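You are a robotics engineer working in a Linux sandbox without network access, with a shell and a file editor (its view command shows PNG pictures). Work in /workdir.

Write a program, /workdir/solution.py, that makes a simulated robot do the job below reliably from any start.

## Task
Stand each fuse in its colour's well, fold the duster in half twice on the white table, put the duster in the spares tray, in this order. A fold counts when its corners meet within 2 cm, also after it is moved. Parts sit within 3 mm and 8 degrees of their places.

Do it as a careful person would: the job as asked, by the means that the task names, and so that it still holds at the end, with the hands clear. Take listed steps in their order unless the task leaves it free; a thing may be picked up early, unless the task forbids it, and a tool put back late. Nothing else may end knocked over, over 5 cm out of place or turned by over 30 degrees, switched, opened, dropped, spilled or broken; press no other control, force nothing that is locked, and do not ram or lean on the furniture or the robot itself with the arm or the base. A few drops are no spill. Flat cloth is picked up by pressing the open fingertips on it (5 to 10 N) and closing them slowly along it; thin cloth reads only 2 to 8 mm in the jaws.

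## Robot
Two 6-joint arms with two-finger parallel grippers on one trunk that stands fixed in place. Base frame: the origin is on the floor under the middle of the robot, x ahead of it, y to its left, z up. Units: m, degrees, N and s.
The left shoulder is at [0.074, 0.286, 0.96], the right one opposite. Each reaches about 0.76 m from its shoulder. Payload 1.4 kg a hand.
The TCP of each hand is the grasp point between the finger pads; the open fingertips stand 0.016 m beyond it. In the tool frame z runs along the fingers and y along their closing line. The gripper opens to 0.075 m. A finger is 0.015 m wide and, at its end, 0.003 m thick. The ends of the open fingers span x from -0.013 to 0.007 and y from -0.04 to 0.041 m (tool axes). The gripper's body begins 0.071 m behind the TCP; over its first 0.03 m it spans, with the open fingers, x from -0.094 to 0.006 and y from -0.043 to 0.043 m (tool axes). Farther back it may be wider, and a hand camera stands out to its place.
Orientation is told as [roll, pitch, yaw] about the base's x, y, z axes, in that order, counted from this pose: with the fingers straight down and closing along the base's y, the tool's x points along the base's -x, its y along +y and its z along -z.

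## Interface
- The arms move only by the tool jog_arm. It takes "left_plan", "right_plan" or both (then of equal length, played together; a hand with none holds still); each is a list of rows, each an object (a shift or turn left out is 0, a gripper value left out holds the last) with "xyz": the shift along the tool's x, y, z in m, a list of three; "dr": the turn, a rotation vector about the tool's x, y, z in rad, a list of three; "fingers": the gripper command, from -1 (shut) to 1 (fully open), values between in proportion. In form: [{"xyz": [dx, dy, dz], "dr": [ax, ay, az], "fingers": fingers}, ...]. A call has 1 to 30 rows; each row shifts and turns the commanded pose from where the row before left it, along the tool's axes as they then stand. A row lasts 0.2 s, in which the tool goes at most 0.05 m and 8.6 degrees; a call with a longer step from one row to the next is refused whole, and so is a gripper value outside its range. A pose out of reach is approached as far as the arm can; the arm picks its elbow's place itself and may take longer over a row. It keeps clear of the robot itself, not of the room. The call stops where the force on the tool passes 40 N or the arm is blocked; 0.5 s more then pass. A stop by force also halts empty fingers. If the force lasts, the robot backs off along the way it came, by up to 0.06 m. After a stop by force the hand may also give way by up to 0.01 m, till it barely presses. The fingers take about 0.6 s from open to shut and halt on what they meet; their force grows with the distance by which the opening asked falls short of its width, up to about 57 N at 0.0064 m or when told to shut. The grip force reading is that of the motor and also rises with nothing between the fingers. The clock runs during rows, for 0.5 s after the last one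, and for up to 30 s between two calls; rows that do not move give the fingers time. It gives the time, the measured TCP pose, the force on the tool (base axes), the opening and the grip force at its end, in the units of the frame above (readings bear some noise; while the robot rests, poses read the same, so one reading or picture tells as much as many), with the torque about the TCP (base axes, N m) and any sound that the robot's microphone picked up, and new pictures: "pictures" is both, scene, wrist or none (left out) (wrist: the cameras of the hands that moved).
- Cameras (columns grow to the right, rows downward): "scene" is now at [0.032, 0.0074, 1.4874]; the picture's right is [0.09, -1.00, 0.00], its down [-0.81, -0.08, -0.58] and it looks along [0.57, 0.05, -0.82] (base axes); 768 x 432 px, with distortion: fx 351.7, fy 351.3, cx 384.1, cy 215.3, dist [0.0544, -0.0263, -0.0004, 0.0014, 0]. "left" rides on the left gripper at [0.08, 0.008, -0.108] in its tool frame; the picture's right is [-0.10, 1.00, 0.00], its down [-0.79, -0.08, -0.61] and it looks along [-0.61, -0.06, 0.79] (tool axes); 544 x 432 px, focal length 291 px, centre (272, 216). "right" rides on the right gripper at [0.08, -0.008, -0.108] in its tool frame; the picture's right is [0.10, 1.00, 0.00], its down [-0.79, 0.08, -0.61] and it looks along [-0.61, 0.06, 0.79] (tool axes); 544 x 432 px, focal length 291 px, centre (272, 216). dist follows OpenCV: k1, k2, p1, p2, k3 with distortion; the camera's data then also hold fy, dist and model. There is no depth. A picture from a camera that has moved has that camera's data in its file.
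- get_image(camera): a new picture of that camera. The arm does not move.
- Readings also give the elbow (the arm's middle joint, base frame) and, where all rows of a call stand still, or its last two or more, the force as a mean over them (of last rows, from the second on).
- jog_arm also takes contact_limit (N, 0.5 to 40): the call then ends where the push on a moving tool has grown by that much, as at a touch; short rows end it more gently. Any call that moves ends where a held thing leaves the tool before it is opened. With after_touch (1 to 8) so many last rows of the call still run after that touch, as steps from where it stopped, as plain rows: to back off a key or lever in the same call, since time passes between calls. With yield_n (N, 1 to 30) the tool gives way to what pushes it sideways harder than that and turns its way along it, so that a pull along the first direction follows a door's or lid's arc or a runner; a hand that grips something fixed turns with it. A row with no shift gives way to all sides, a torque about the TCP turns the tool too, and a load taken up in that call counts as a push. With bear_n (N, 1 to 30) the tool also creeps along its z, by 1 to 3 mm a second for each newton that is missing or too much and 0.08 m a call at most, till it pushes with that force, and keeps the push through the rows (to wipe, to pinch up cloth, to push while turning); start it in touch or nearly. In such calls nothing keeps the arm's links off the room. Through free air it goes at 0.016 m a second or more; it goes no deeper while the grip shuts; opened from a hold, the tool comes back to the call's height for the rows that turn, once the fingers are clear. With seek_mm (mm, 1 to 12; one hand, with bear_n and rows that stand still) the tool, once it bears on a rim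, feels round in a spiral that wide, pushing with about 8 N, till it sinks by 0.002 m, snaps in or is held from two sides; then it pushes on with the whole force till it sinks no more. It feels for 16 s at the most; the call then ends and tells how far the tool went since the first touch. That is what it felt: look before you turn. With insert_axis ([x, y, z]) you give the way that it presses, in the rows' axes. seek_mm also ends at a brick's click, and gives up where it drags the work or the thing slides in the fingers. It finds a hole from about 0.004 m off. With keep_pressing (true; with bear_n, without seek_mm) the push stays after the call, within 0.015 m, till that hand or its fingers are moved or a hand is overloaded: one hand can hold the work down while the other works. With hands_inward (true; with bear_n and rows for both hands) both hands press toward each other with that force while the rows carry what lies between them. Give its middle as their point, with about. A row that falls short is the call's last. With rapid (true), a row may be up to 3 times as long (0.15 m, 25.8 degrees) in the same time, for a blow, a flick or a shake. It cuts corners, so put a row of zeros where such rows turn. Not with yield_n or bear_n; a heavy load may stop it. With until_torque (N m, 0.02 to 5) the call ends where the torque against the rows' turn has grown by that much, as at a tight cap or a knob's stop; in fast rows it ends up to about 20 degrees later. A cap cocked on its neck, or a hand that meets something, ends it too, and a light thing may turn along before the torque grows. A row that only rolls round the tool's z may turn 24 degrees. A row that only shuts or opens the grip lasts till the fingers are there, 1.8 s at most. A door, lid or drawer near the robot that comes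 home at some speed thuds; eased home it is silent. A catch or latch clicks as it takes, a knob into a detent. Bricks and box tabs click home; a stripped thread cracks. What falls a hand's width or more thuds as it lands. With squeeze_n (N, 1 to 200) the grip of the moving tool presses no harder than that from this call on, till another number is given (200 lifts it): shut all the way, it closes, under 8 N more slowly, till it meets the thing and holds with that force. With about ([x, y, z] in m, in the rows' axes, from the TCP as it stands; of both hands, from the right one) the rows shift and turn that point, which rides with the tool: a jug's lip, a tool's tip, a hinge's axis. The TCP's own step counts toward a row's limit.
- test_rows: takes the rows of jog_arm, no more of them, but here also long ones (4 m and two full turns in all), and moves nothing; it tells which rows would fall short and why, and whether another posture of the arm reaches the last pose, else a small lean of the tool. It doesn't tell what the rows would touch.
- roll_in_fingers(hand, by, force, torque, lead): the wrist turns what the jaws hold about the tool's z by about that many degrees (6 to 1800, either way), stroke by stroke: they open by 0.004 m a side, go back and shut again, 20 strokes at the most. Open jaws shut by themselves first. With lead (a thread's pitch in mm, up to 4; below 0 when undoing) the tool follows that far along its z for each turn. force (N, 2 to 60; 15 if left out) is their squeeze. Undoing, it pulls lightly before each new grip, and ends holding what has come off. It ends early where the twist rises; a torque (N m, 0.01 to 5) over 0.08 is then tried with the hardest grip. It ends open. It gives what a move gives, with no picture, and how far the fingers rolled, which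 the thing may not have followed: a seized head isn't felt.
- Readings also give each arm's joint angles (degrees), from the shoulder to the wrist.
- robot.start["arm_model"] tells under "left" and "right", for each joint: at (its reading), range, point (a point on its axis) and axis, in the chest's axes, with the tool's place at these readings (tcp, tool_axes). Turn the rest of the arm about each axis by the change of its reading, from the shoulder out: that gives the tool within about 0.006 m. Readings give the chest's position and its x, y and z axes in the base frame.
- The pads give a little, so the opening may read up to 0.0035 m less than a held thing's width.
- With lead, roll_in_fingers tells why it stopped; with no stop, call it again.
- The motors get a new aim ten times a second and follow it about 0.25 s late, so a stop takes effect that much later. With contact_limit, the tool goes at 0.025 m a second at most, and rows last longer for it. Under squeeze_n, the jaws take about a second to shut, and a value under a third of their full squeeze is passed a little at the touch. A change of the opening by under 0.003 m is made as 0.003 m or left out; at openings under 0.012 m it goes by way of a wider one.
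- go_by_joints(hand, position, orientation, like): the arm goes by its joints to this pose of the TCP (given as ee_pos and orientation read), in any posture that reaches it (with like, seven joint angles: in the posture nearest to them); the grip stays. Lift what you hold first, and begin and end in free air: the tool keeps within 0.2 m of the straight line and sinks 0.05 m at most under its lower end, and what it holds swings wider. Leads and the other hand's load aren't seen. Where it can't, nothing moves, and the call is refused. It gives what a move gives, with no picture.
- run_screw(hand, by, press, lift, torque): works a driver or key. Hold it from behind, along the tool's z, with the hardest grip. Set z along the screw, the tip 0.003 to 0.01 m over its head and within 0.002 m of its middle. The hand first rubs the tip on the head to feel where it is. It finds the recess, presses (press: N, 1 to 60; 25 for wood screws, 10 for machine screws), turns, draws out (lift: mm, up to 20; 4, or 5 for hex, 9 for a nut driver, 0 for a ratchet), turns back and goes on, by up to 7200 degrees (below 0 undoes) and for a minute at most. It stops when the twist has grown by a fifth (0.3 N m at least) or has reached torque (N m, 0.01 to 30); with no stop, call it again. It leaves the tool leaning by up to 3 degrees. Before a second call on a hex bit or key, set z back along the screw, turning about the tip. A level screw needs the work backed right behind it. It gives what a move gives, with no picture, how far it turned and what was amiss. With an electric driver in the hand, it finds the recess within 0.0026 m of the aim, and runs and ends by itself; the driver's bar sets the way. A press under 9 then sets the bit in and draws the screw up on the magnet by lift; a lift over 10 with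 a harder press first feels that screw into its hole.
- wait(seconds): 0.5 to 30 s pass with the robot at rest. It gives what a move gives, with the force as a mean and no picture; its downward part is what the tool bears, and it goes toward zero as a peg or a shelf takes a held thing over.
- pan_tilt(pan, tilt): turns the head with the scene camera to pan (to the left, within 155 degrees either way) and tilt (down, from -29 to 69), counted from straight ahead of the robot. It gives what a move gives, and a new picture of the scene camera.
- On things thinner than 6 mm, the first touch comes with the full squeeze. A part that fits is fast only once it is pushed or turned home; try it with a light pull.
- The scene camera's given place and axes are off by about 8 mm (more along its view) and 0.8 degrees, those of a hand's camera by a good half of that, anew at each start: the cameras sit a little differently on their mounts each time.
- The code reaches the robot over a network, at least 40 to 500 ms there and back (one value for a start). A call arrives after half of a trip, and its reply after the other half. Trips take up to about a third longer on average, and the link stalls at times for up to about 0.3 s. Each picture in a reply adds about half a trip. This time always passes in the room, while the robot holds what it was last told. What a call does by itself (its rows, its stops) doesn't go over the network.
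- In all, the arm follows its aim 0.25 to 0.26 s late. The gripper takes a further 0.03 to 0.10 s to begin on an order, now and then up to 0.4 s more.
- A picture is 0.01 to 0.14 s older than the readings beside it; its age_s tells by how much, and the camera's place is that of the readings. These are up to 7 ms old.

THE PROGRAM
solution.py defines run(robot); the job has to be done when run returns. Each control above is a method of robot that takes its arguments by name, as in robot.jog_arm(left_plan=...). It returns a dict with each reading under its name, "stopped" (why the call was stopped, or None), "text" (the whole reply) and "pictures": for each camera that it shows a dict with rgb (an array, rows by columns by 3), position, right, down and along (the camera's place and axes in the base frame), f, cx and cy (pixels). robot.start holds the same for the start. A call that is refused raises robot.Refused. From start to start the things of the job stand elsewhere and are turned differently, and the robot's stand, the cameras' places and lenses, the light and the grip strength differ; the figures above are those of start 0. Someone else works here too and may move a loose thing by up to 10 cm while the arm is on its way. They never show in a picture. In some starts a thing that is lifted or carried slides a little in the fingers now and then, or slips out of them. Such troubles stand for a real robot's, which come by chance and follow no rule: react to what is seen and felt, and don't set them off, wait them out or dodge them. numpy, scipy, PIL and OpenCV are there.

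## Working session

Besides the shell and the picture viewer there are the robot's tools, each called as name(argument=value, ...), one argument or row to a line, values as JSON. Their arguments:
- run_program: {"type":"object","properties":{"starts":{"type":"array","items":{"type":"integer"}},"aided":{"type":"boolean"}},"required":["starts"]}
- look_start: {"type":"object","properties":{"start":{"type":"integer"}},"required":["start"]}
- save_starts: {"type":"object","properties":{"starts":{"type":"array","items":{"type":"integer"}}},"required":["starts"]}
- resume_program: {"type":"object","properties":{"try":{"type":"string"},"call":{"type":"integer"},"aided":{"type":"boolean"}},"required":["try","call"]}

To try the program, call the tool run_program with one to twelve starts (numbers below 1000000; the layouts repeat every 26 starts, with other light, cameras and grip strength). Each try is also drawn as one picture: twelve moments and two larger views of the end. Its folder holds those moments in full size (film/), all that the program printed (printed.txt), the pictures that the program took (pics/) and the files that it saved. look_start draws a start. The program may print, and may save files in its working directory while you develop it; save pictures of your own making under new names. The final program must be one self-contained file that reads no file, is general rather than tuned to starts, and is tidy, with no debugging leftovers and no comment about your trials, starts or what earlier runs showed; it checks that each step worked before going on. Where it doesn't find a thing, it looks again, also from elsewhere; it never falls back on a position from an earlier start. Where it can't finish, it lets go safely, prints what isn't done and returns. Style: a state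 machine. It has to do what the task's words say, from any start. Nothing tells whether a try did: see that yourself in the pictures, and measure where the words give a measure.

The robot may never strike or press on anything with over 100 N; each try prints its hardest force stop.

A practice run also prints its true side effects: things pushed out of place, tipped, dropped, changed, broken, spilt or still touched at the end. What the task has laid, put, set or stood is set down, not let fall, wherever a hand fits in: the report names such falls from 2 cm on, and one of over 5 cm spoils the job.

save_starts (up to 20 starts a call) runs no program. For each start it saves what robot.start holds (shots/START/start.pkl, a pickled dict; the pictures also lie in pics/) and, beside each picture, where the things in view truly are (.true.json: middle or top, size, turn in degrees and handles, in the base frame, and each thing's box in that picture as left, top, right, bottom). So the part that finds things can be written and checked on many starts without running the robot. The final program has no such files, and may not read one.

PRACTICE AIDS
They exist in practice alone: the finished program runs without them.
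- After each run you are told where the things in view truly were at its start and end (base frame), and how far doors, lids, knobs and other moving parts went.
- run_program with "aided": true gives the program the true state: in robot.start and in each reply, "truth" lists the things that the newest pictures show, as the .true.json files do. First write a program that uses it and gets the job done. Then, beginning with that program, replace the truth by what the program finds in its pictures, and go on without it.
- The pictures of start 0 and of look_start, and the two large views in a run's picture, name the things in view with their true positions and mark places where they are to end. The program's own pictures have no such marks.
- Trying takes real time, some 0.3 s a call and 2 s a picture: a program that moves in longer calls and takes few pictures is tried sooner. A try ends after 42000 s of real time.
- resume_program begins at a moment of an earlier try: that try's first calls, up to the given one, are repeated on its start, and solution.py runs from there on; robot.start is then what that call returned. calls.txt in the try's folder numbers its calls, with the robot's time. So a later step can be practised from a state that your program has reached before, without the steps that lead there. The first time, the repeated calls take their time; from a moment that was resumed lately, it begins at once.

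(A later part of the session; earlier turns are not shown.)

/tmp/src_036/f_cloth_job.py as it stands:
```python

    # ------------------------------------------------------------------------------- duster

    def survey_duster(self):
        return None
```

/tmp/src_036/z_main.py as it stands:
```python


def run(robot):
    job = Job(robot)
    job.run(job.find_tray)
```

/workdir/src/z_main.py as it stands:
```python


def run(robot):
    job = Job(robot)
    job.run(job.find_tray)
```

```bash
cd /workdir && ls && wc -l src/*.py && cat dev/w1.py
```

```text
dev
pics
runs
shots
solution.py
src
start0
  248 src/a_geom.py
  302 src/b_vision.py
  280 src/c_rig.py
  110 src/d_cloth_vision.py
  330 src/e_job.py
  318 src/f_cloth_job.py
    5 src/z_main.py
 1593 total
def survey_fuses(self): return self.choose_places
Job.survey_fuses = survey_fuses
def pinch_heap(self, old=Job.pinch_heap): return old(self) if self.tries['spread the duster'] < 2 and not self.tries['make the first fold'] else None
Job.pinch_heap = pinch_heap
TABLE = [dict(), dict(CREASE_YAW=15, STOW_Z=0.06), dict(STACK_PINCH=0.04, STOW_Z=0.1)]
```

```bash
cd /workdir && cat src/f_cloth_job.py
```

```text
    # ------------------------------------------------------------------------ handling cloth

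    def holds_cloth(self, hands=HANDS):
        return all(0.0012 < self.rig.opening(hand) < 0.016 for hand in hands)

    def close_look(self, hand, guess, height=0.0):
        """A corner of the duster as a hand's own camera places it, or None."""
        guess = Corner(at_level(guess.tip, self.felt[hand] + height), guess.bearing)
        corner = Outline(self.rig.look(hand), guess.tip, 0.12, 0.001).square_corner(guess)
        note('  corner', hand, corner and (np.round(1e3 * corner.tip, 1), np.round(1e3 * (corner.tip - guess.tip))))
        return corner

    def hover(self, pinches, height=0.06):
        self.rig.travel({hand: within_reach(hand, *tips_at(*pinch.spot(Pinch.OPENING, height)))
                         for hand, pinch in pinches.items()},
                        self.level(height + 0.04), opening=Pinch.OPENING)

    def approach(self, corners, plan, height=0.0):
        """Hover over corners and see them from close by; gives the pinches planned for them."""
        self.hover({hand: plan(hand, corner) for hand, corner in corners.items()})
        seen = {hand: self.close_look(hand, corner, height) for hand, corner in corners.items()}
        return {hand: plan(hand, seen[hand]) for hand in seen} if all(seen.values()) else None

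    def pinch_up(self, pinches):
        """Press the open fingertips down and close them slowly; tells whether they hold cloth."""
        rig = self.rig
        rises = rig.press({hand: pinch.spot(Pinch.OPENING) for hand, pinch in pinches.items()},
                          Pinch.FORCE)
        if rises is None:
            return False
        for hand, pinch in pinches.items():
            pinch.pin = pinch.pin + rises[hand] * UP
            self.felt[hand] = pinch.pin[2] - pinch.layers * LAYER
        widths = np.linspace(Pinch.OPENING, 0.015, 8)[1:]
        rig.move({hand: [pressing(hand, *pinch.spot(width), Pinch.FORCE) for width in [*widths, 0.004]]
                  for hand, pinch in pinches.items()}, opening=[*widths, 0], onward=True)
        for hand in pinches:
            if rig.opening(hand) > 0.009 or rig.reply[hand + '_gripper_force'] < 30:
                rig.grip([hand], 0)
        note('   closed', {h: (round(1e3 * rig.opening(h), 1), p.lean, np.round(1e3 * (rig.fingertips(h) - p.pin)))
                           for h, p in pinches.items()})
        return self.holds_cloth(pinches)

    def lead(self, spots, **options):
        """Lead each hand's fingertips through its spots (point, axes), as near as they reach."""
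        return self.rig.move({hand: [within_reach(hand, *tips_at(*spot)) for spot in way]
                              for hand, way in spots.items()}, **options)

    def sweep(self, path, yaws, step):
        """Lead both hands abreast over the bench: path gives depth, half their span and height."""
        self.lead({hand: [(self.bench.point(depth, side * half, height), tool(yaws[hand]))
                          for depth, half, height in path] for hand, side in SIDE.items()}, step=step)

    def let_go(self, hands=HANDS, opening=0.06):
        """Open the fingers and lift them off the cloth."""
        rig = self.rig
        rig.grip(hands, opening)
        self.lead({hand: [(rig.fingertips(hand) + rise * UP, rig.pose(hand)[1]) for rise in (0.002, 0.06)]
                   for hand in hands}, step=0.012, onward=True)

    def drop_step(self):
        """Lower whatever cloth is held onto the table and let go, to begin anew from how it lies."""
        rig = self.rig
        low = {hand: [(at_level(rig.fingertips(hand), self.level(0.03)), rig.pose(hand)[1])]
               for hand in HANDS if self.holds_cloth([hand])}
        if low:
            self.lead(low, step=0.02)
        self.let_go()
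        return self.survey_duster

    # -------------------------------------------------------------------------------- duster

    def choose_places(self):
        """Choose the bench (the middle of the near edge of the spread duster), and the place for
        the second fold (the near right corner of the strip): both near, but well on the table."""
        def on_table(point):
            return self.tray.local(point)[0] > TABLE_EDGE + 0.02

        benches = [Frame([x, y, self.tray.table], yaw) for x, y, yaw in itertools.product(
            np.arange(0.3, 0.45, 0.005), np.arange(0.18, 0.3, 0.01), range(2, 16, 2))]
        self.bench = min((bench for bench in benches if on_table(bench.point(0, -0.19)) and min(
            self.tray.clearance(bench.point(depth, -0.19)) for depth in (0, 0.18, 0.3)) > 0.05),
            key=lambda bench: bench.origin @ [1, 0.5, 0] + 0.001 * bench.yaw, default=None)
        corners = np.linspace([0.33, 0.055, self.tray.table], [0.42, 0.12, self.tray.table], 19)
        self.place = next((Frame(corner, 10) for corner in corners if on_table(corner)), None)
        if not (self.bench and self.place):
            raise Trouble('there is no room within reach to fold the duster')
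        note('bench', self.bench.origin, self.bench.yaw, self.place.origin)
        self.felt = dict.fromkeys(HANDS, self.tray.table)
        return self.survey_duster

    def survey_duster(self):
        """See from the head how the duster lies, and so whether the last step has worked."""
        self.park(['left'])
        self.park()
        outline = Outline(self.rig.look('scene'), self.bench.point(0.2, -0.1), 0.6)
        if outline.area < 0.008:
            self.turn_head(self.attempt('find the duster', 5))
            return self.survey_duster
        self.duster, depth, width = outline.box(self.place.yaw)
        whole = abs(outline.area / (depth * width) - 1) < 0.08
        note('survey', self.duster.origin, self.duster.yaw, 'size', depth, width, outline.area / (depth * width))
        self.corners = {hand: outline.farthest(self.duster.yaw + 135 * SIDE[hand]) for hand in HANDS}
        halved = [abs(size - DUSTER_SIDE / 2) < 0.025 for size in (depth, width)]
        long = abs(gap(*[corner.tip for corner in self.corners.values()]) - DUSTER_SIDE) < 0.025
        if self.folds == 2 and whole and all(halved):
            inside = self.tray.clearance(outline.rim).max() < 0.01
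            return self.finish if inside else self.pinch_square
        if self.folds and whole and halved[0] and long:
            return self.place_strip
        self.folds = 0
        if depth > 0.28 and long:
            return self.pinch_edge
        self.corners = dict(zip(HANDS, sorted(outline.corners()[:2], key=lambda c: -c.tip[1])))
        return self.pinch_heap

    def pinch_heap(self):
        """Take the two corners that lie plainest."""
        def plan(hand, corner):
            ahead = heading(corner.tip - ARM_BASE[hand])
            return Pinch(hand, corner.inside(0.024), ahead + wrapped(corner.bearing - ahead, 90), 0)

        self.attempt('spread the duster', 6)
        if len(self.corners) < 2:
            raise Trouble('no two corners of the duster lie free')
        self.pinches = self.approach(self.corners, plan)
        return self.spread if self.pinches and self.pinch_up(self.pinches) else self.drop_step

    def spread(self):
        """Let the duster hang from its corners, and lay it down away from the robot."""
        yaws, halfway = {}, {}
        for hand, pinch in self.pinches.items():
            swing = wrapped(self.bench.yaw + 45 * SIDE[hand] - self.corners[hand].bearing)
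            yaws[hand] = np.clip(pinch.yaw + swing, -110, 125)
            halfway[hand] = (pinch.yaw + yaws[hand]) / 2
        self.lead({hand: [pinch.spot(0, 0.025)] for hand, pinch in self.pinches.items()},
                  step=0.012, onward=True)
        self.sweep([(0.16, 0.13, 0.16)], halfway, 0.03)
        if not self.holds_cloth():
            return self.drop_step
        self.sweep([(0.12, 0.15, 0.3), (0.06, 0.16, 0.39), (0, 0.16, 0.39)], yaws, 0.03)
        self.sweep(np.r_[np.linspace((0.01, 0.162, 0.35), (0.3, 0.162, 0.08), 7), [(0.32, 0.162, 0.03)]],
                   yaws, 0.022)
        self.let_go()
        return self.survey_duster

    def pinch_edge(self):
        """Take the near corners of the spread duster."""
        def plan(hand, corner):
            return Pinch(hand, corner.inside(EDGE_PINCH[hand]), corner.bearing - 90 * SIDE[hand], SIDE[hand])

        self.attempt('make the first fold', 6)
        self.pinches = self.approach(self.corners, plan)
        return self.lay_half if self.pinches and self.pinch_up(self.pinches) else self.drop_step

    def lay_half(self):
        """Let the duster hang, and lay its lower half down with the free edge toward the robot."""
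        yaws = {hand: self.bench.yaw + 45 * SIDE[hand] for hand in HANDS}
        self.lead({hand: [(pinch.pin + 0.025 * UP, tool(pinch.yaw, pinch.lean))]
                   for hand, pinch in self.pinches.items()}, step=0.012, onward=True)
        if not self.holds_cloth():
            return self.drop_step
        self.sweep([(0.03, 0.16, 0.15), (0, 0.166, 0.3), (-0.06, 0.166, 0.38)], yaws, 0.03)
        self.sweep(np.r_[[(-0.04, 0.166, 0.36)], np.linspace((0.05, 0.166, 0.325), (0.27, 0.166, 0.11), 6)],
                   yaws, 0.022)
        return self.fold_back if self.holds_cloth() else self.drop_step

    def fold_back(self):
        """The first fold: bring the held corners back onto the free ones."""
        def spots(corners, *stages):
            return {hand: [(at_level(corner.inside(0.036), self.felt[hand] + height)
                            + (short + FIRST_SHORT[hand]) * toward(yaw), tool(yaw + 45 * SIDE[hand]))
                           for short, height in stages] for hand, corner in corners.items()}

        outline = Outline(self.rig.look('scene'), self.bench.point(0.1, 0), 0.35)
        if outline.area < 0.03:
            return self.drop_step
        left, right = (outline.farthest(self.bench.yaw + 135 * SIDE[hand]).tip for hand in HANDS)
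        yaw, middle = heading(left - right) - 90, (left + right) / 2
        note('laid', middle, yaw, gap(left, right))
        if abs(gap(left, right) - DUSTER_SIDE) > 0.035 or gap(middle, self.bench.origin) > 0.16:
            return self.drop_step
        free = {hand: Corner(Frame(middle, yaw).point(0, side * DUSTER_SIDE / 2), yaw + 135 * side)
                for hand, side in SIDE.items()}
        self.lead(spots(free, (0.165, 0.13), (0.12, 0.13), (0.08, 0.11)), step=0.016)
        seen = {}
        for stage in (0.035, 0.07), (0.02, 0.055), (0.05, 0.075):
            self.lead(spots(free, stage), step=0.014)
            seen = {hand: seen.get(hand) or self.close_look(hand, free[hand]) for hand in HANDS}
            if all(seen.values()):
                break
        free = {hand: seen[hand] or free[hand] for hand in HANDS}
        self.set_down(spots(free, (0, 0.04), (0, 0.028)), FULL_OPENING)
        self.folds = 1
        return self.survey_duster

    def set_down(self, spots, opening):
        """Lead the held cloth to the last of its spots with care, and let go there."""
        self.lead({hand: way[:-1] for hand, way in spots.items()}, step=0.012)
        self.rig.arrive({hand: within_reach(hand, *tips_at(*way[-1])) for hand, way in spots.items()},
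                        passes=2)
        note('   aimed', {h: np.round(1e3 * self.rig.fingertips(h), 1) for h in spots}, peek(self, spots))
        self.let_go(list(spots), opening)
        note('   released', peek(self, spots))

    def place_strip(self):
        """Slide the strip, under a fingertip at each end, to where both hands reach its right end."""
        def plan(hand, corner):
            return Pinch(hand, corner.inside(0.05), corner.bearing - 90 * SIDE[hand], 0, 2)

        rig = self.rig
        self.attempt('make the second fold', 6)
        starts = self.approach(self.corners, plan, LAYER)
        if not starts:
            return self.survey_duster
        rig.grip(HANDS, 0)
        rises = rig.press({hand: start.spot(0) for hand, start in starts.items()}, 4)
        if rises is None:
            return self.drop_step
        span = gap(starts['left'].pin, starts['right'].pin)
        ends = {hand: Pinch(hand, at_level(self.place.point(0.03, 0.036 + span * (hand == 'left')),
                                           starts[hand].pin[2] + rises[hand]),
                            self.place.yaw + 45 * SIDE[hand], 0, 0) for hand in HANDS}
        rig.move({hand: [pressing(hand, *end.spot(0), 4)] for hand, end in ends.items()},
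                 step=0.008, onward=True)
        self.let_go(opening=0)
        note('   placed', peek(self, ['left']))
        return self.pinch_strip

    def pinch_strip(self):
        """Take the strip's right end: its two corners in the right hand, its crease in the left."""
        def by_corners(hand, corner):
            return Pinch(hand, at_level(corner.inside(STACK_PINCH), self.felt[hand]), yaw - 45, -1, 2, STACK_LEAN)

        def by_crease(hand, corner):
            pin = Frame(corner.tip, yaw).point(-CREASE_INSET, CREASE_PINCH)
            return Pinch(hand, at_level(pin, self.felt[hand]), yaw + CREASE_YAW, -1, 2)

        place, yaw = self.place, self.place.yaw
        right = self.approach({'right': Corner(place.origin, yaw - 135)}, by_corners, LAYER)
        if not (right and self.pinch_up(right)):
            return self.drop_step
        note('   stack', peek(self, ['right']))
        self.lead({'right': [(right['right'].pin + 0.008 * UP, stance(yaw - 45, STACK_LEAN, -52))]},
                  step=0.01, onward=True)
        self.lead({'left': [(place.point(0.19, 0.25, 0.08), tool(yaw))]})
        left = self.approach({'left': Corner(place.point(0.18, 0), yaw - 45)}, by_crease, 3 * LAYER)
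        if not (left and self.pinch_up(left)):
            return self.drop_step
        note('   crease', peek(self, ['left']))
        self.pinches = {**left, **right}
        return self.fold_over

    def fold_over(self):
        """The second fold: lift the right end, which draws the strip along, and turn it over."""
        def spots(origins, *stages):
            """Each stage: how far left and up, the left hand's swing (1 to -1) and tilt, and the right hand's stance."""
            return {hand: [(Frame(origins[hand], yaw).point(0, left, height),
                            stance(yaw + swing * CREASE_YAW, lean, tilt) if hand == 'left' else stance(yaw + right[0], *right[1:]))
                           for left, height, swing, tilt, right in stages] for hand in HANDS}

        def landings(corners):
            return {hand: at_level(Frame(corner.tip, yaw).point(*LANDING[hand]), self.felt[hand])
                    for hand, corner in corners.items()}

        yaw, lean = self.place.yaw, self.pinches['left'].lean
        pins = {hand: pinch.pin for hand, pinch in self.pinches.items()}
        self.lead(spots(pins, (0, 0.035, 1, 15, (-42, 28, -35)), (-0.01, 0.095, 0.5, 35, (-25, 38, -20)),
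                        (-0.03, 0.145, 0, 40, (0, 42, -10)), (-0.07, 0.155, 0, 40, (0, 42, -10))),
                  step=0.014, onward=True)
        outline = Outline(self.rig.look('scene'), self.place.point(0.1, 0.1), 0.25)
        if outline.area < 0.015 or not self.holds_cloth():
            return self.drop_step
        stack = outline.farthest(yaw + 135)
        fixed = {'right': stack, 'left': Corner(Frame(stack.tip, yaw).point(0.18, 0), yaw + 45)}
        self.lead(spots(landings(fixed), (-0.11, 0.135, -0.5, 40, (25, 42, 0))), step=0.014)
        seen = {}
        for left, height in (-0.05, 0.085), (-0.03, 0.065), (-0.07, 0.1):
            self.lead(spots(landings(fixed), (left, height, -1, 40, (45, LOOK_LEAN, 5))), step=0.014)
            seen = {hand: seen.get(hand) or self.close_look(hand, fixed[hand], 2 * LAYER) for hand in HANDS}
            if all(seen.values()):
                break
        fixed = {hand: seen[hand] or fixed[hand] for hand in HANDS}
        self.set_down(spots(landings(fixed), (-0.005, LAND_Z + 0.012, -1, 35, LAND_STANCE), (0, LAND_Z, -1, 35, LAND_STANCE)), 0.06)
        self.folds = 2
        return self.survey_duster

    def pinch_square(self):
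        """Take the folded duster by the middle of its right edge, which is the second crease."""
        def plan(hand, corner):
            pin = Frame(at_level(corner.tip, self.felt[hand]), self.duster.yaw).point(0.092, SQUARE_PINCH)
            lean = Pinch(hand, self.tray.point(TRAY_BAY, 0.1, 0.02), self.tray.yaw, 0).lean
            return Pinch(hand, pin, self.duster.yaw, -1, 4, min(lean, 24))

        self.attempt('put the duster in the tray', 5)
        self.hover({'right': Pinch('right', self.duster.point(0.03, 0.02), self.duster.yaw, 0)})
        corner = self.close_look('right', Corner(self.duster.origin, self.duster.yaw - 135), 3 * LAYER)
        if not corner:
            return self.survey_duster
        self.pinches = {'right': plan('right', corner)}
        self.hover(self.pinches, 0.03)
        return self.stow if self.pinch_up(self.pinches) else self.drop_step

    def stow(self):
        """Draw the duster along the table, over the tray's rim and into its bay."""
        tray, pinch = self.tray, self.pinches['right']
        depth, left = tray.local(pinch.pin)
        path = ((depth, left - 0.005, 0.025), (TRAY_BAY + 0.15 * (TRAY_BAY - depth), min(left - 0.04, 0.2), STOW_Z - 0.02),
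                (TRAY_BAY + 0.1 * (TRAY_BAY - depth), 0.15, STOW_Z), (TRAY_BAY, 0.07, STOW_Z),
                (TRAY_BAY, 0, 0.05), (TRAY_BAY, -0.05, 0.032), (TRAY_BAY, -0.058, 0.028))
        way = [(tray.point(*point), stance(tray.yaw, pinch.lean, -35)) for point in path]
        self.lead({'right': way[:3]}, step=0.012, onward=True)
        note('   rim', peek(self, ['right', 'scene']))
        self.set_down({'right': way[3:]}, 0.04)
        return self.survey_duster

    def finish(self):
        self.to_do.clear()
```

```bash
cd /workdir && cat src/e_job.py
```

```text
# ------------------------------------------------------------------------------------- the job

PARKED = {'left': np.array([0.27, 0.46, 0.96]), 'right': np.array([0.27, -0.48, 0.96])}
# Views of the wells for calibrating: yaw, lean to the left, distance, slant.
RING_VIEWS = {'right': ((0, 0, 0.28, 17), (55, 0, 0.24, 17), (95, 0, 0.25, 17), (-55, 0, 0.24, 17),
                        (0, 16, 0.24, 17), (0, -16, 0.24, 17)),
              'left': ((-60, 0, 0.42, 24), (-110, 0, 0.34, 24), (-70, 0, 0.30, 20), (-15, 0, 0.34, 24))}
FUSE_OPENING = 0.042
TABLE_EDGE = -0.137
EDGE_PINCH = {'left': 0.045, 'right': 0.034}
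FIRST_SHORT = {'left': 0.0, 'right': 0.002}
STACK_PINCH, STACK_LEAN = 0.047, 24
CREASE_PINCH, CREASE_INSET, CREASE_YAW = 0.045, 0.022, 0
LANDING = {'left': (-0.022, -0.042), 'right': (0.028, -0.06)}
LAND_Z, LAND_STANCE, LOOK_LEAN = 0.034, (45, 38, 18), 32
SQUARE_PINCH, STOW_Z = 0.042, 0.08


def fuse_hold(fuse, axes):
    """The TCP for gripping a standing fuse: as deep as its well lets the fingers go."""
    return fuse.top - 0.017 * UP - axes @ [-0.004, 0.0, -0.001]


class Job:
    """The state machine. Each state is a method that does a step and returns the next state."""

    def __init__(self, robot):
        self.rig, self.tries = Rig(robot), collections.Counter()
        self.tray = None
        self.loose, self.seated = {}, set()
        self.fuse = self.grasp = self.held = None
        self.bench = self.place = self.duster = self.corners = self.pinches = None
        self.felt, self.folds = {}, 0
        self.to_do = ['stand the fuses in their wells', 'fold the duster twice',
                      'put the duster in the tray']

    def run(self, state):
        while state:
            try:
                state = state()
            except (Trouble, self.rig.robot.Refused) as trouble:
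                print('Stopped:', trouble)
                state = None if state == self.give_up else self.give_up
        print('Not done: ' + '; '.join(self.to_do) if self.to_do else 'The job is done.')

    def attempt(self, what, limit):
        self.tries[what] += 1
        if self.tries[what] > limit:
            raise Trouble(f'could not {what}')
        return self.tries[what]

    def level(self, height):
        return self.tray.table + height

    def park(self, hands=HANDS):
        away = {hand: (PARKED[hand], tool(0)) for hand in hands
                if np.linalg.norm(self.rig.pose(hand)[0] - PARKED[hand]) > 0.03}
        if away:
            self.rig.travel(away, self.level(0.14) if self.tray else PARKED['left'][2] - 0.02)

    def turn_head(self, attempt):
        """Look another way, differently at each attempt."""
        pan, tilt = self.rig.robot.start['head pan, tilt']
        self.rig.robot.pan_tilt(pan=pan + (-20, 10, -8)[attempt % 3],
                                tilt=min(tilt + (4, -6)[attempt % 2], 68))

    def give_up(self):
        """Set down what the hands hold, let go and draw back."""
        for hand in HANDS:
            if self.tray and 0.001 < self.rig.opening(hand) < 0.025:
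                position, axes = self.rig.pose(hand)
                self.rig.move({hand: [(at_level(position, self.level(0.02)), axes)]}, contact_limit=4)
            self.rig.grip([hand], FUSE_OPENING)
        self.park()

    # -------------------------------------------------------------------------- calibration

    def find_tray(self):
        attempt = self.attempt('find the tray', 6)
        self.tray = None
        self.park()
        self.rig.grip(HANDS, FULL_OPENING)
        if attempt > 1:
            self.turn_head(attempt)
        view = self.rig.picture('scene')
        self.tray = tray_from_rings(view, find_rings(view))
        return self.calibrate if self.tray else self.find_tray

    def calibrate(self):
        rig, shots, tips, whole = self.rig, [], {}, None
        scene = rig.picture('scene')
        for hand in ('right', 'left'):
            for yaw, lean, distance, slant in RING_VIEWS[hand]:
                pose = viewpoint(hand, self.tray.origin, tool(yaw, lean, 90), distance,
                                 self.level(0.13), slant)
                if pose:
                    rig.travel({hand: pose}, self.level(0.13))
                    view = rig.picture(hand)
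                    rings = find_rings(view, self.tray)
                    shots.append((hand, view, *rig.reading(hand), rings))
                    if len(rings) == len(COLOURS):
                        whole = whole or tray_from_rings(view, rings)
            self.park([hand])
            view, (position, axes) = rig.picture(hand), rig.reading(hand)
            ground = np.max([view.rgb] + [shot[1].rgb for shot in shots if shot[0] == hand], 0)
            pixels = fingertip_pixels(ground, view.project(position + OPEN_APEXES @ axes.T))
            if pixels is not None:
                tips[hand] = view, position, axes, pixels
        if whole is None or len(tips) < 2:
            return self.find_tray
        models, head_errors, tray, misfit = calibrate(
            [shot for shot in shots if shot[4]], tips, (scene, find_rings(scene, whole)), whole)
        note('calibrated', misfit, [len(shot[4]) for shot in shots], tray.origin, tray.yaw)
        if misfit > 2:
            return self.find_tray
        rig.models, rig.head_errors, self.tray = models, head_errors, tray
        return self.survey_fuses

    # -------------------------------------------------------------------------------- fuses

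    def seat(self, colour):
        """A fuse as it stands in its well."""
        well = self.tray.well(colour)
        return Fuse(colour, at_level(well, self.level(WELL_FLOOR + FUSE_LENGTH / 2)), UP, well[2])

    def is_seated(self, view, colour):
        seat = self.seat(colour)
        seen = seat.fitted(view, 0.003 * np.eye(3)[:2], reaches=(3, 2))
        hole = view.sample(self.tray.well(colour) + circle(0.5 * WELL_RADIUS, 8)[0])
        if colour_name(hole):
            note('seated?', colour, colour_name(hole), seen.support(view), gap(seen.middle, seat.middle))
        return (colour_name(hole) == colour and seen.support(view) > 0.2
                and gap(seen.middle, seat.middle) < 0.005)

    def note_fuses(self, view, middle, half):
        """Take note of the loose fuses that stand round about a place; tells their colours."""
        found = {}
        for support, fuse in standing_fuses(view, at_level(middle, self.level(FUSE_LENGTH)), half):
            if (support > 0.38 and fuse.colour not in self.seated
                    and self.tray.clearance(fuse.middle) > 0.004):
                found.setdefault(fuse.colour, fuse)
        self.loose.update(found)
        return set(found)

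    def survey_fuses(self):
        """See from the head which fuses are in their wells and where the others are."""
        self.park()
        view = self.rig.look('scene')
        self.tray = locate_tray(view, self.tray) or self.tray
        self.seated = {colour for colour in COLOURS if self.is_seated(view, colour)}
        self.loose = {}
        if len(self.seated) == len(COLOURS):
            self.to_do.remove('stand the fuses in their wells')
            return self.choose_places
        self.note_fuses(view, self.tray.point(0, 0.05), 0.36)
        note('survey', self.seated, {c: f.middle for c, f in self.loose.items()})
        return self.choose_fuse if len(self.loose) + len(self.seated) == len(COLOURS) \
            else self.search_fuses

    def search_fuses(self):
        """Look for the fuses that the head doesn't see with the right hand's camera."""
        self.attempt('find all the fuses', 12)
        for depth, left in ((-0.1, 0.0), (-0.1, -0.14), (-0.1, 0.16), (0.05, 0.22), (0.05, -0.16)):
            target = self.tray.point(depth, left)
            poses = [viewpoint('right', target, tool(yaw), 0.28, self.level(0.13), 20)
                     for yaw in (0, 45, -45, 80)]
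            if any(poses) and len(self.loose) + len(self.seated) < len(COLOURS):
                self.rig.travel({'right': next(filter(None, poses))}, self.level(0.13))
                view = self.rig.look('right')
                self.seated |= {colour for colour in COLOURS if self.is_seated(view, colour)}
                self.note_fuses(view, target, 0.25)
        return self.choose_fuse if self.loose else self.survey_fuses

    def obstacles(self, colour):
        """The middles of the fuses other than this one."""
        others = [fuse for c, fuse in self.loose.items() if c != colour]
        return np.array([fuse.middle for fuse in others + [self.seat(c) for c in self.seated]]
                        ).reshape(-1, 3)

    def plan_grasp(self, fuse):
        """The cost, and the tool axes for picking a fuse up and for standing it in its well."""
        others = self.obstacles(fuse.colour)

        def cost(fuse, yaw, lean, opening):
            axes = tool(yaw, lean)
            position, top = fuse_hold(fuse, axes), fuse.top
            if not (reachable('right', position, axes) and reachable('right', position + 0.06 * UP, axes)):
                return np.inf
            ahead, aside = (others - top) @ toward(yaw), np.abs((others - top) @ toward(yaw + 90))
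            room = np.hypot(np.maximum(np.abs(ahead - 0.008) - 0.02, 0),
                            np.maximum(aside - opening / 2 - 0.012, 0)) - FUSE_RADIUS
            return 6000 * max(0, 0.012 - room.min(initial=1)) + 0.1 * abs(yaw - 10)

        best = np.inf, None, None
        for lean in range(0, 37, 4):
            picks = {yaw: cost(fuse, yaw, lean, FUSE_OPENING) for yaw in range(-90, 121, 10)}
            puts = {yaw: cost(self.seat(fuse.colour), yaw, lean, 0.034) + 0.2 * abs(yaw - self.tray.yaw)
                    for yaw in range(-60, 91, 10)}
            pick, put = min(picks, key=picks.get), min(puts, key=puts.get)
            if picks[pick] + puts[put] + lean < best[0]:
                best = picks[pick] + puts[put] + lean, tool(pick, lean), tool(put, lean)
        return best

    def choose_fuse(self):
        costs = {colour: self.plan_grasp(fuse)[0] + 200 * self.tray.clearance(fuse.middle)
                 + 40 * self.tries[f'pick up the {colour} fuse'] for colour, fuse in self.loose.items()}
        self.fuse = self.loose[min(costs, key=costs.get)]
        return self.approach_fuse

    def approach_fuse(self):
        """Hover over the fuse and see it from close by, till it is where the hand goes down."""
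        rig, colour = self.rig, self.fuse.colour
        self.attempt(f'pick up the {colour} fuse', 10)
        cost, *self.grasp = self.plan_grasp(self.fuse)
        if cost == np.inf:
            raise Trouble(f'the {colour} fuse is out of reach')
        hover = fuse_hold(self.fuse, self.grasp[0]) + 0.06 * UP, self.grasp[0]
        rig.travel({'right': hover}, self.level(0.11), opening=FUSE_OPENING)
        view = rig.look('right')
        if colour not in self.note_fuses(view, self.fuse.middle, 0.13):
            return self.survey_fuses
        moved, self.fuse = gap(self.fuse.middle, self.loose[colour].middle), self.loose[colour]
        note('fuse', colour, self.fuse.middle, 'moved', moved)
        return self.approach_fuse if moved > 0.012 else self.grasp_fuse

    def grasp_fuse(self):
        rig, axes = self.rig, self.grasp[0]
        position = fuse_hold(self.fuse, axes)
        rig.arrive({'right': (position + 0.04 * UP, axes)})
        if rig.move({'right': [(position, axes)]}, step=0.01, onward=True, contact_limit=8):
            rig.jog({'right': [{'fingers': fingers(2 * FUSE_RADIUS + 0.005)}, {'fingers': -1}]})
            if self.holds_fuse():
                position, axes = rig.pose('right')
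                note('grasped', (self.fuse.top - position) @ axes, rig.opening('right'))
                self.held = Fuse(self.fuse.colour, (self.fuse.middle - position) @ axes * [1, 0, 1],
                                 axes[2] * [1, 0, 1])
                return self.carry_fuse
        return self.withdraw

    def holds_fuse(self):
        return (abs(self.rig.opening('right') - 2 * FUSE_RADIUS + 0.001) < 0.004
                and self.rig.reply['right_gripper_force'] > 20)

    def withdraw(self):
        """Open the fingers and rise straight up, clear of the fuses."""
        self.rig.grip(['right'], 0.034 if self.rig.opening('right') < 0.03 else FUSE_OPENING)
        position, axes = self.rig.pose('right')
        self.rig.move({'right': [(at_level(position, max(position[2] + 0.05, self.level(0.1))), axes)]},
                      step=0.015)
        return self.survey_fuses

    def in_hand(self):
        """The held fuse, in the base frame."""
        position, axes = self.rig.pose('right')
        return Fuse(self.held.colour, position + axes @ self.held.middle, axes @ self.held.axis)

    def upright_at(self, foot, axes):
        """The pose, near these axes, that holds the fuse upright with its foot at a point."""
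        axes = turn(np.cross(axes @ self.held.axis, UP)) @ axes
        return foot - axes @ self.held.foot, axes

    def carry_fuse(self):
        """Take the fuse to its well: low where the way is free, else over the other fuses."""
        start, well = self.fuse.foot, self.tray.well(self.fuse.colour)
        others = self.obstacles(self.fuse.colour)

        def free(way):
            points = np.concatenate([np.linspace(a, b, 20) for a, b in zip(way, way[1:])])
            return np.linalg.norm(flat(points[:, None] - others), axis=2).min(initial=1) > 0.038

        ways = [[start, well]] + [[start, well - depth * toward(self.tray.yaw), well]
                                  for depth in (0.05, 0.09, -0.05)]
        way = next(filter(free, ways), None)
        points = np.concatenate([np.linspace(a, b, 2 + int(gap(a, b) / 0.012))[1:]
                                 for a, b in itertools.pairwise([start] + (way or ways[0]))])
        depth, _ = self.tray.local(points)
        ground = np.where(depth > 0.01, TRAY_HEIGHT, WELL_TOP)
        ground = np.clip(ground + 0.02 - self.tray.clearance(points), 0, ground) if way else FUSE_LENGTH + 0.004
        points[:, 2] = self.level(ground + 0.012)
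        rotation = turn_between(*self.grasp)
        route = [within_reach('right', *self.upright_at(point, turn(share * rotation) @ self.grasp[0]))
                 for point, share in zip(points, np.linspace(0, 1, len(points)))]
        route.append(self.upright_at(well + 0.012 * UP, self.grasp[1]))
        self.rig.move({'right': route}, step=0.02)
        return self.aim_fuse if self.holds_fuse() else self.withdraw

    def aim_fuse(self):
        """See how the fuse sits in the fingers, and where its well is."""
        self.attempt(f'get the {self.fuse.colour} fuse into its well', 8)
        view, expected = self.rig.look('right'), self.in_hand()
        position, axes = self.rig.pose('right')
        seen = held_fuse(view, expected, axes)
        note('in hand', seen.support(view), (seen.foot - expected.foot) @ axes,
             np.degrees(np.cross(expected.axis, seen.axis)) @ axes)
        if seen.support(view) > 0.3:
            self.held = Fuse(seen.colour, (seen.middle - position) @ axes, seen.axis @ axes)
        tray = locate_tray(view, self.tray)
        if tray is None:
            self.rig.shift('right', 0.06 * UP)
            tray = locate_tray(self.rig.look('scene'), self.tray)
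            if tray is None:
                return self.aim_fuse
        moved, self.tray = gap(tray.well(seen.colour), self.tray.well(seen.colour)), tray
        note('tray moved', moved)
        if moved < 0.012:
            return self.insert_fuse
        self.fuse = self.in_hand()
        self.grasp[0] = self.rig.pose('right')[1]
        return self.carry_fuse

    def insert_fuse(self):
        rig, colour = self.rig, self.fuse.colour
        well = self.tray.well(colour)
        floor = at_level(well, self.level(WELL_FLOOR))
        rig.arrive({'right': self.upright_at(well + 0.004 * UP, self.grasp[1])}, 0.0007, 4)
        rig.move({'right': [self.upright_at(floor - 0.003 * UP, self.grasp[1])]}, step=0.006, onward=True)
        note('  lowered', 1e3 * (self.in_hand().foot - floor), rig.reply['right_wrist_force'])
        if not self.holds_fuse():
            return self.withdraw
        if 0.003 < self.in_hand().foot[2] - floor[2] < 0.013:
            rig.move({'right': [self.upright_at(floor - 0.016 * UP, self.grasp[1])]}, step=0.006,
                     onward=True)
            note('  pushed', 1e3 * (self.in_hand().foot - floor), rig.reply['right_wrist_force'])
        if self.in_hand().foot[2] > floor[2] + 0.008:
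            rig.move({'right': [self.upright_at(well + 0.012 * UP, self.grasp[1])]}, step=0.012,
                     onward=True)
            return self.aim_fuse
        rig.move({'right': [rig.pose('right')]}, step=0.006, onward=True)
        return self.withdraw
```

```bash
cd /workdir && python dev/build.py extra=w1 && tail -70 solution.py
```

```text
1669 lines
def _fmt(a):
    if isinstance(a, (float, np.floating)): return '%.4g' % a
    if isinstance(a, np.ndarray): return '[' + ' '.join(_fmt(x) if a.ndim > 1 else '%g' % round(float(x), 4) for x in a) + ']'
    if isinstance(a, dict): return '{' + ', '.join(f'{k}: {_fmt(v)}' for k, v in a.items()) + '}'
    if isinstance(a, (list, tuple)): return '(' + ', '.join(_fmt(v) for v in a) + ')'
    return str(a)
def note(*a):
    with open('trace.txt', 'a') as f: f.write(' '.join(_fmt(x) for x in a) + '\n')
TRUTH = {}
def truth_note(b):
    t = TRUTH['duster']; c = np.array(t['own_corners']); M = np.array([toward(b), toward(b + 90), UP])
    rel = lambda i, j: np.round(1e3 * M @ (c[i] - c[j])).astype(int)
    note('TRUTH', np.round(1e3 * (c - [0, 0, 0.74])).astype(int), 'top', round(1e3 * (t.get('top_z') - 0.74)), '| 0-3', rel(0, 3), '1-2', rel(1, 2), '2-3', rel(2, 3), 'spread', round(1e3 * max(np.linalg.norm(a - b) for a in c for b in c)))
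def peek(job, cams):
    for c in cams: job.rig.look(c)
    return ''
class Spy:
    def __init__(s, robot, n=0):
        s._r, s.n, s.start, s.Refused, s.log, s.rig = robot, n, robot.start, robot.Refused, {}, None
        for t in robot.start.get('truth') or []: TRUTH[t['name']] = t
    def __getattr__(s, name):
        def call(**kw):
            s.n += 1
            r = getattr(s._r, name)(**kw)
            for c, p in (r.get('pictures') or {}).items(): cv2.imwrite(f'p{s.n:03d}{c[0]}.png', p['rgb'][:, :, ::-1]); note(f'  #{s.n} pic {c}')
            for t in r.get('truth') or []:
                TRUTH[t['name']] = t
                if t['name'] == 'duster' and s.job.place: truth_note(s.job.place.yaw if s.job.folds else s.job.bench.yaw)
            s.log[s.n] = (name, kw, {k: ({c: {a: b for a, b in p.items() if a != 'rgb'} for c, p in v.items()} if k == 'pictures' else v) for k, v in r.items()})
            extra = [l[:170] for l in r['text'].split('\n') if l and not any(l.startswith(k) for k in ('clock', 'left_', 'right_', 'chest', 'head', 'left joints', 'right joints'))]
            if name == 'jog_arm' and extra: note(f'  #{s.n} !', *extra)
            return r
        return call
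def run(robot):
    call, blob = RESUME[min(RESUME, key=lambda t: abs(t - robot.start['clock']))] if RESUME else (0, '')
    spy = Spy(robot, call); job = spy.job = Job(spy); state = 'find_tray'
    if 'TABLE' in globals():
        import os, re
        m = re.search(r'start(\d+)', os.getcwd()); v = TABLE[int(m[1]) % len(TABLE) if m else 0]; globals().update(v); note('variant', v)
    if RESUME:
        state, saved, rig = _load(blob)
        job.__dict__.update(saved); job.rig.__dict__.update(rig)
    state = START_STATE or state
    def traced(f):
        def g():
            note(f"#{spy.n} t={job.rig.reply['clock']:.0f} {f.__name__}")
            with open('states.txt', 'a') as out: out.write(f'{spy.n} {f.__name__} ' + _dump((f.__name__, {k: v for k, v in job.__dict__.items() if k != 'rig' and not callable(v)}, {k: v for k, v in job.rig.__dict__.items() if k not in ('robot', 'reply')})) + f" {job.rig.reply['clock']}\n")
            if f.__name__ == STOP_STATE: return None
            nxt = f()
            return nxt and traced(nxt)
        return g
    try: job.run(traced(getattr(job, state)))
    except Exception as e: note(traceback.format_exc()); print('CRASH', repr(e)[:200])
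    finally: pickle.dump(spy.log, open('log.pkl', 'wb'))
import io
class _P(pickle.Pickler):
    def persistent_id(s, o):
        return o.__name__ if isinstance(o, type) and globals().get(o.__name__) is o and o.__module__ == Job.__module__ else None
    def reducer_override(s, o):
        return NotImplemented
class _U(pickle.Unpickler):
    def persistent_load(s, name): return globals()[name]
def _dump(x):
    b = io.BytesIO(); _P(b, 2).dump(x); return base64.b64encode(zlib.compress(b.getvalue())).decode()
def _load(text): return _U(io.BytesIO(zlib.decompress(base64.b64decode(text)))).load()

RESUME={}
START_STATE=None
STOP_STATE=None
VARIANT=None
```

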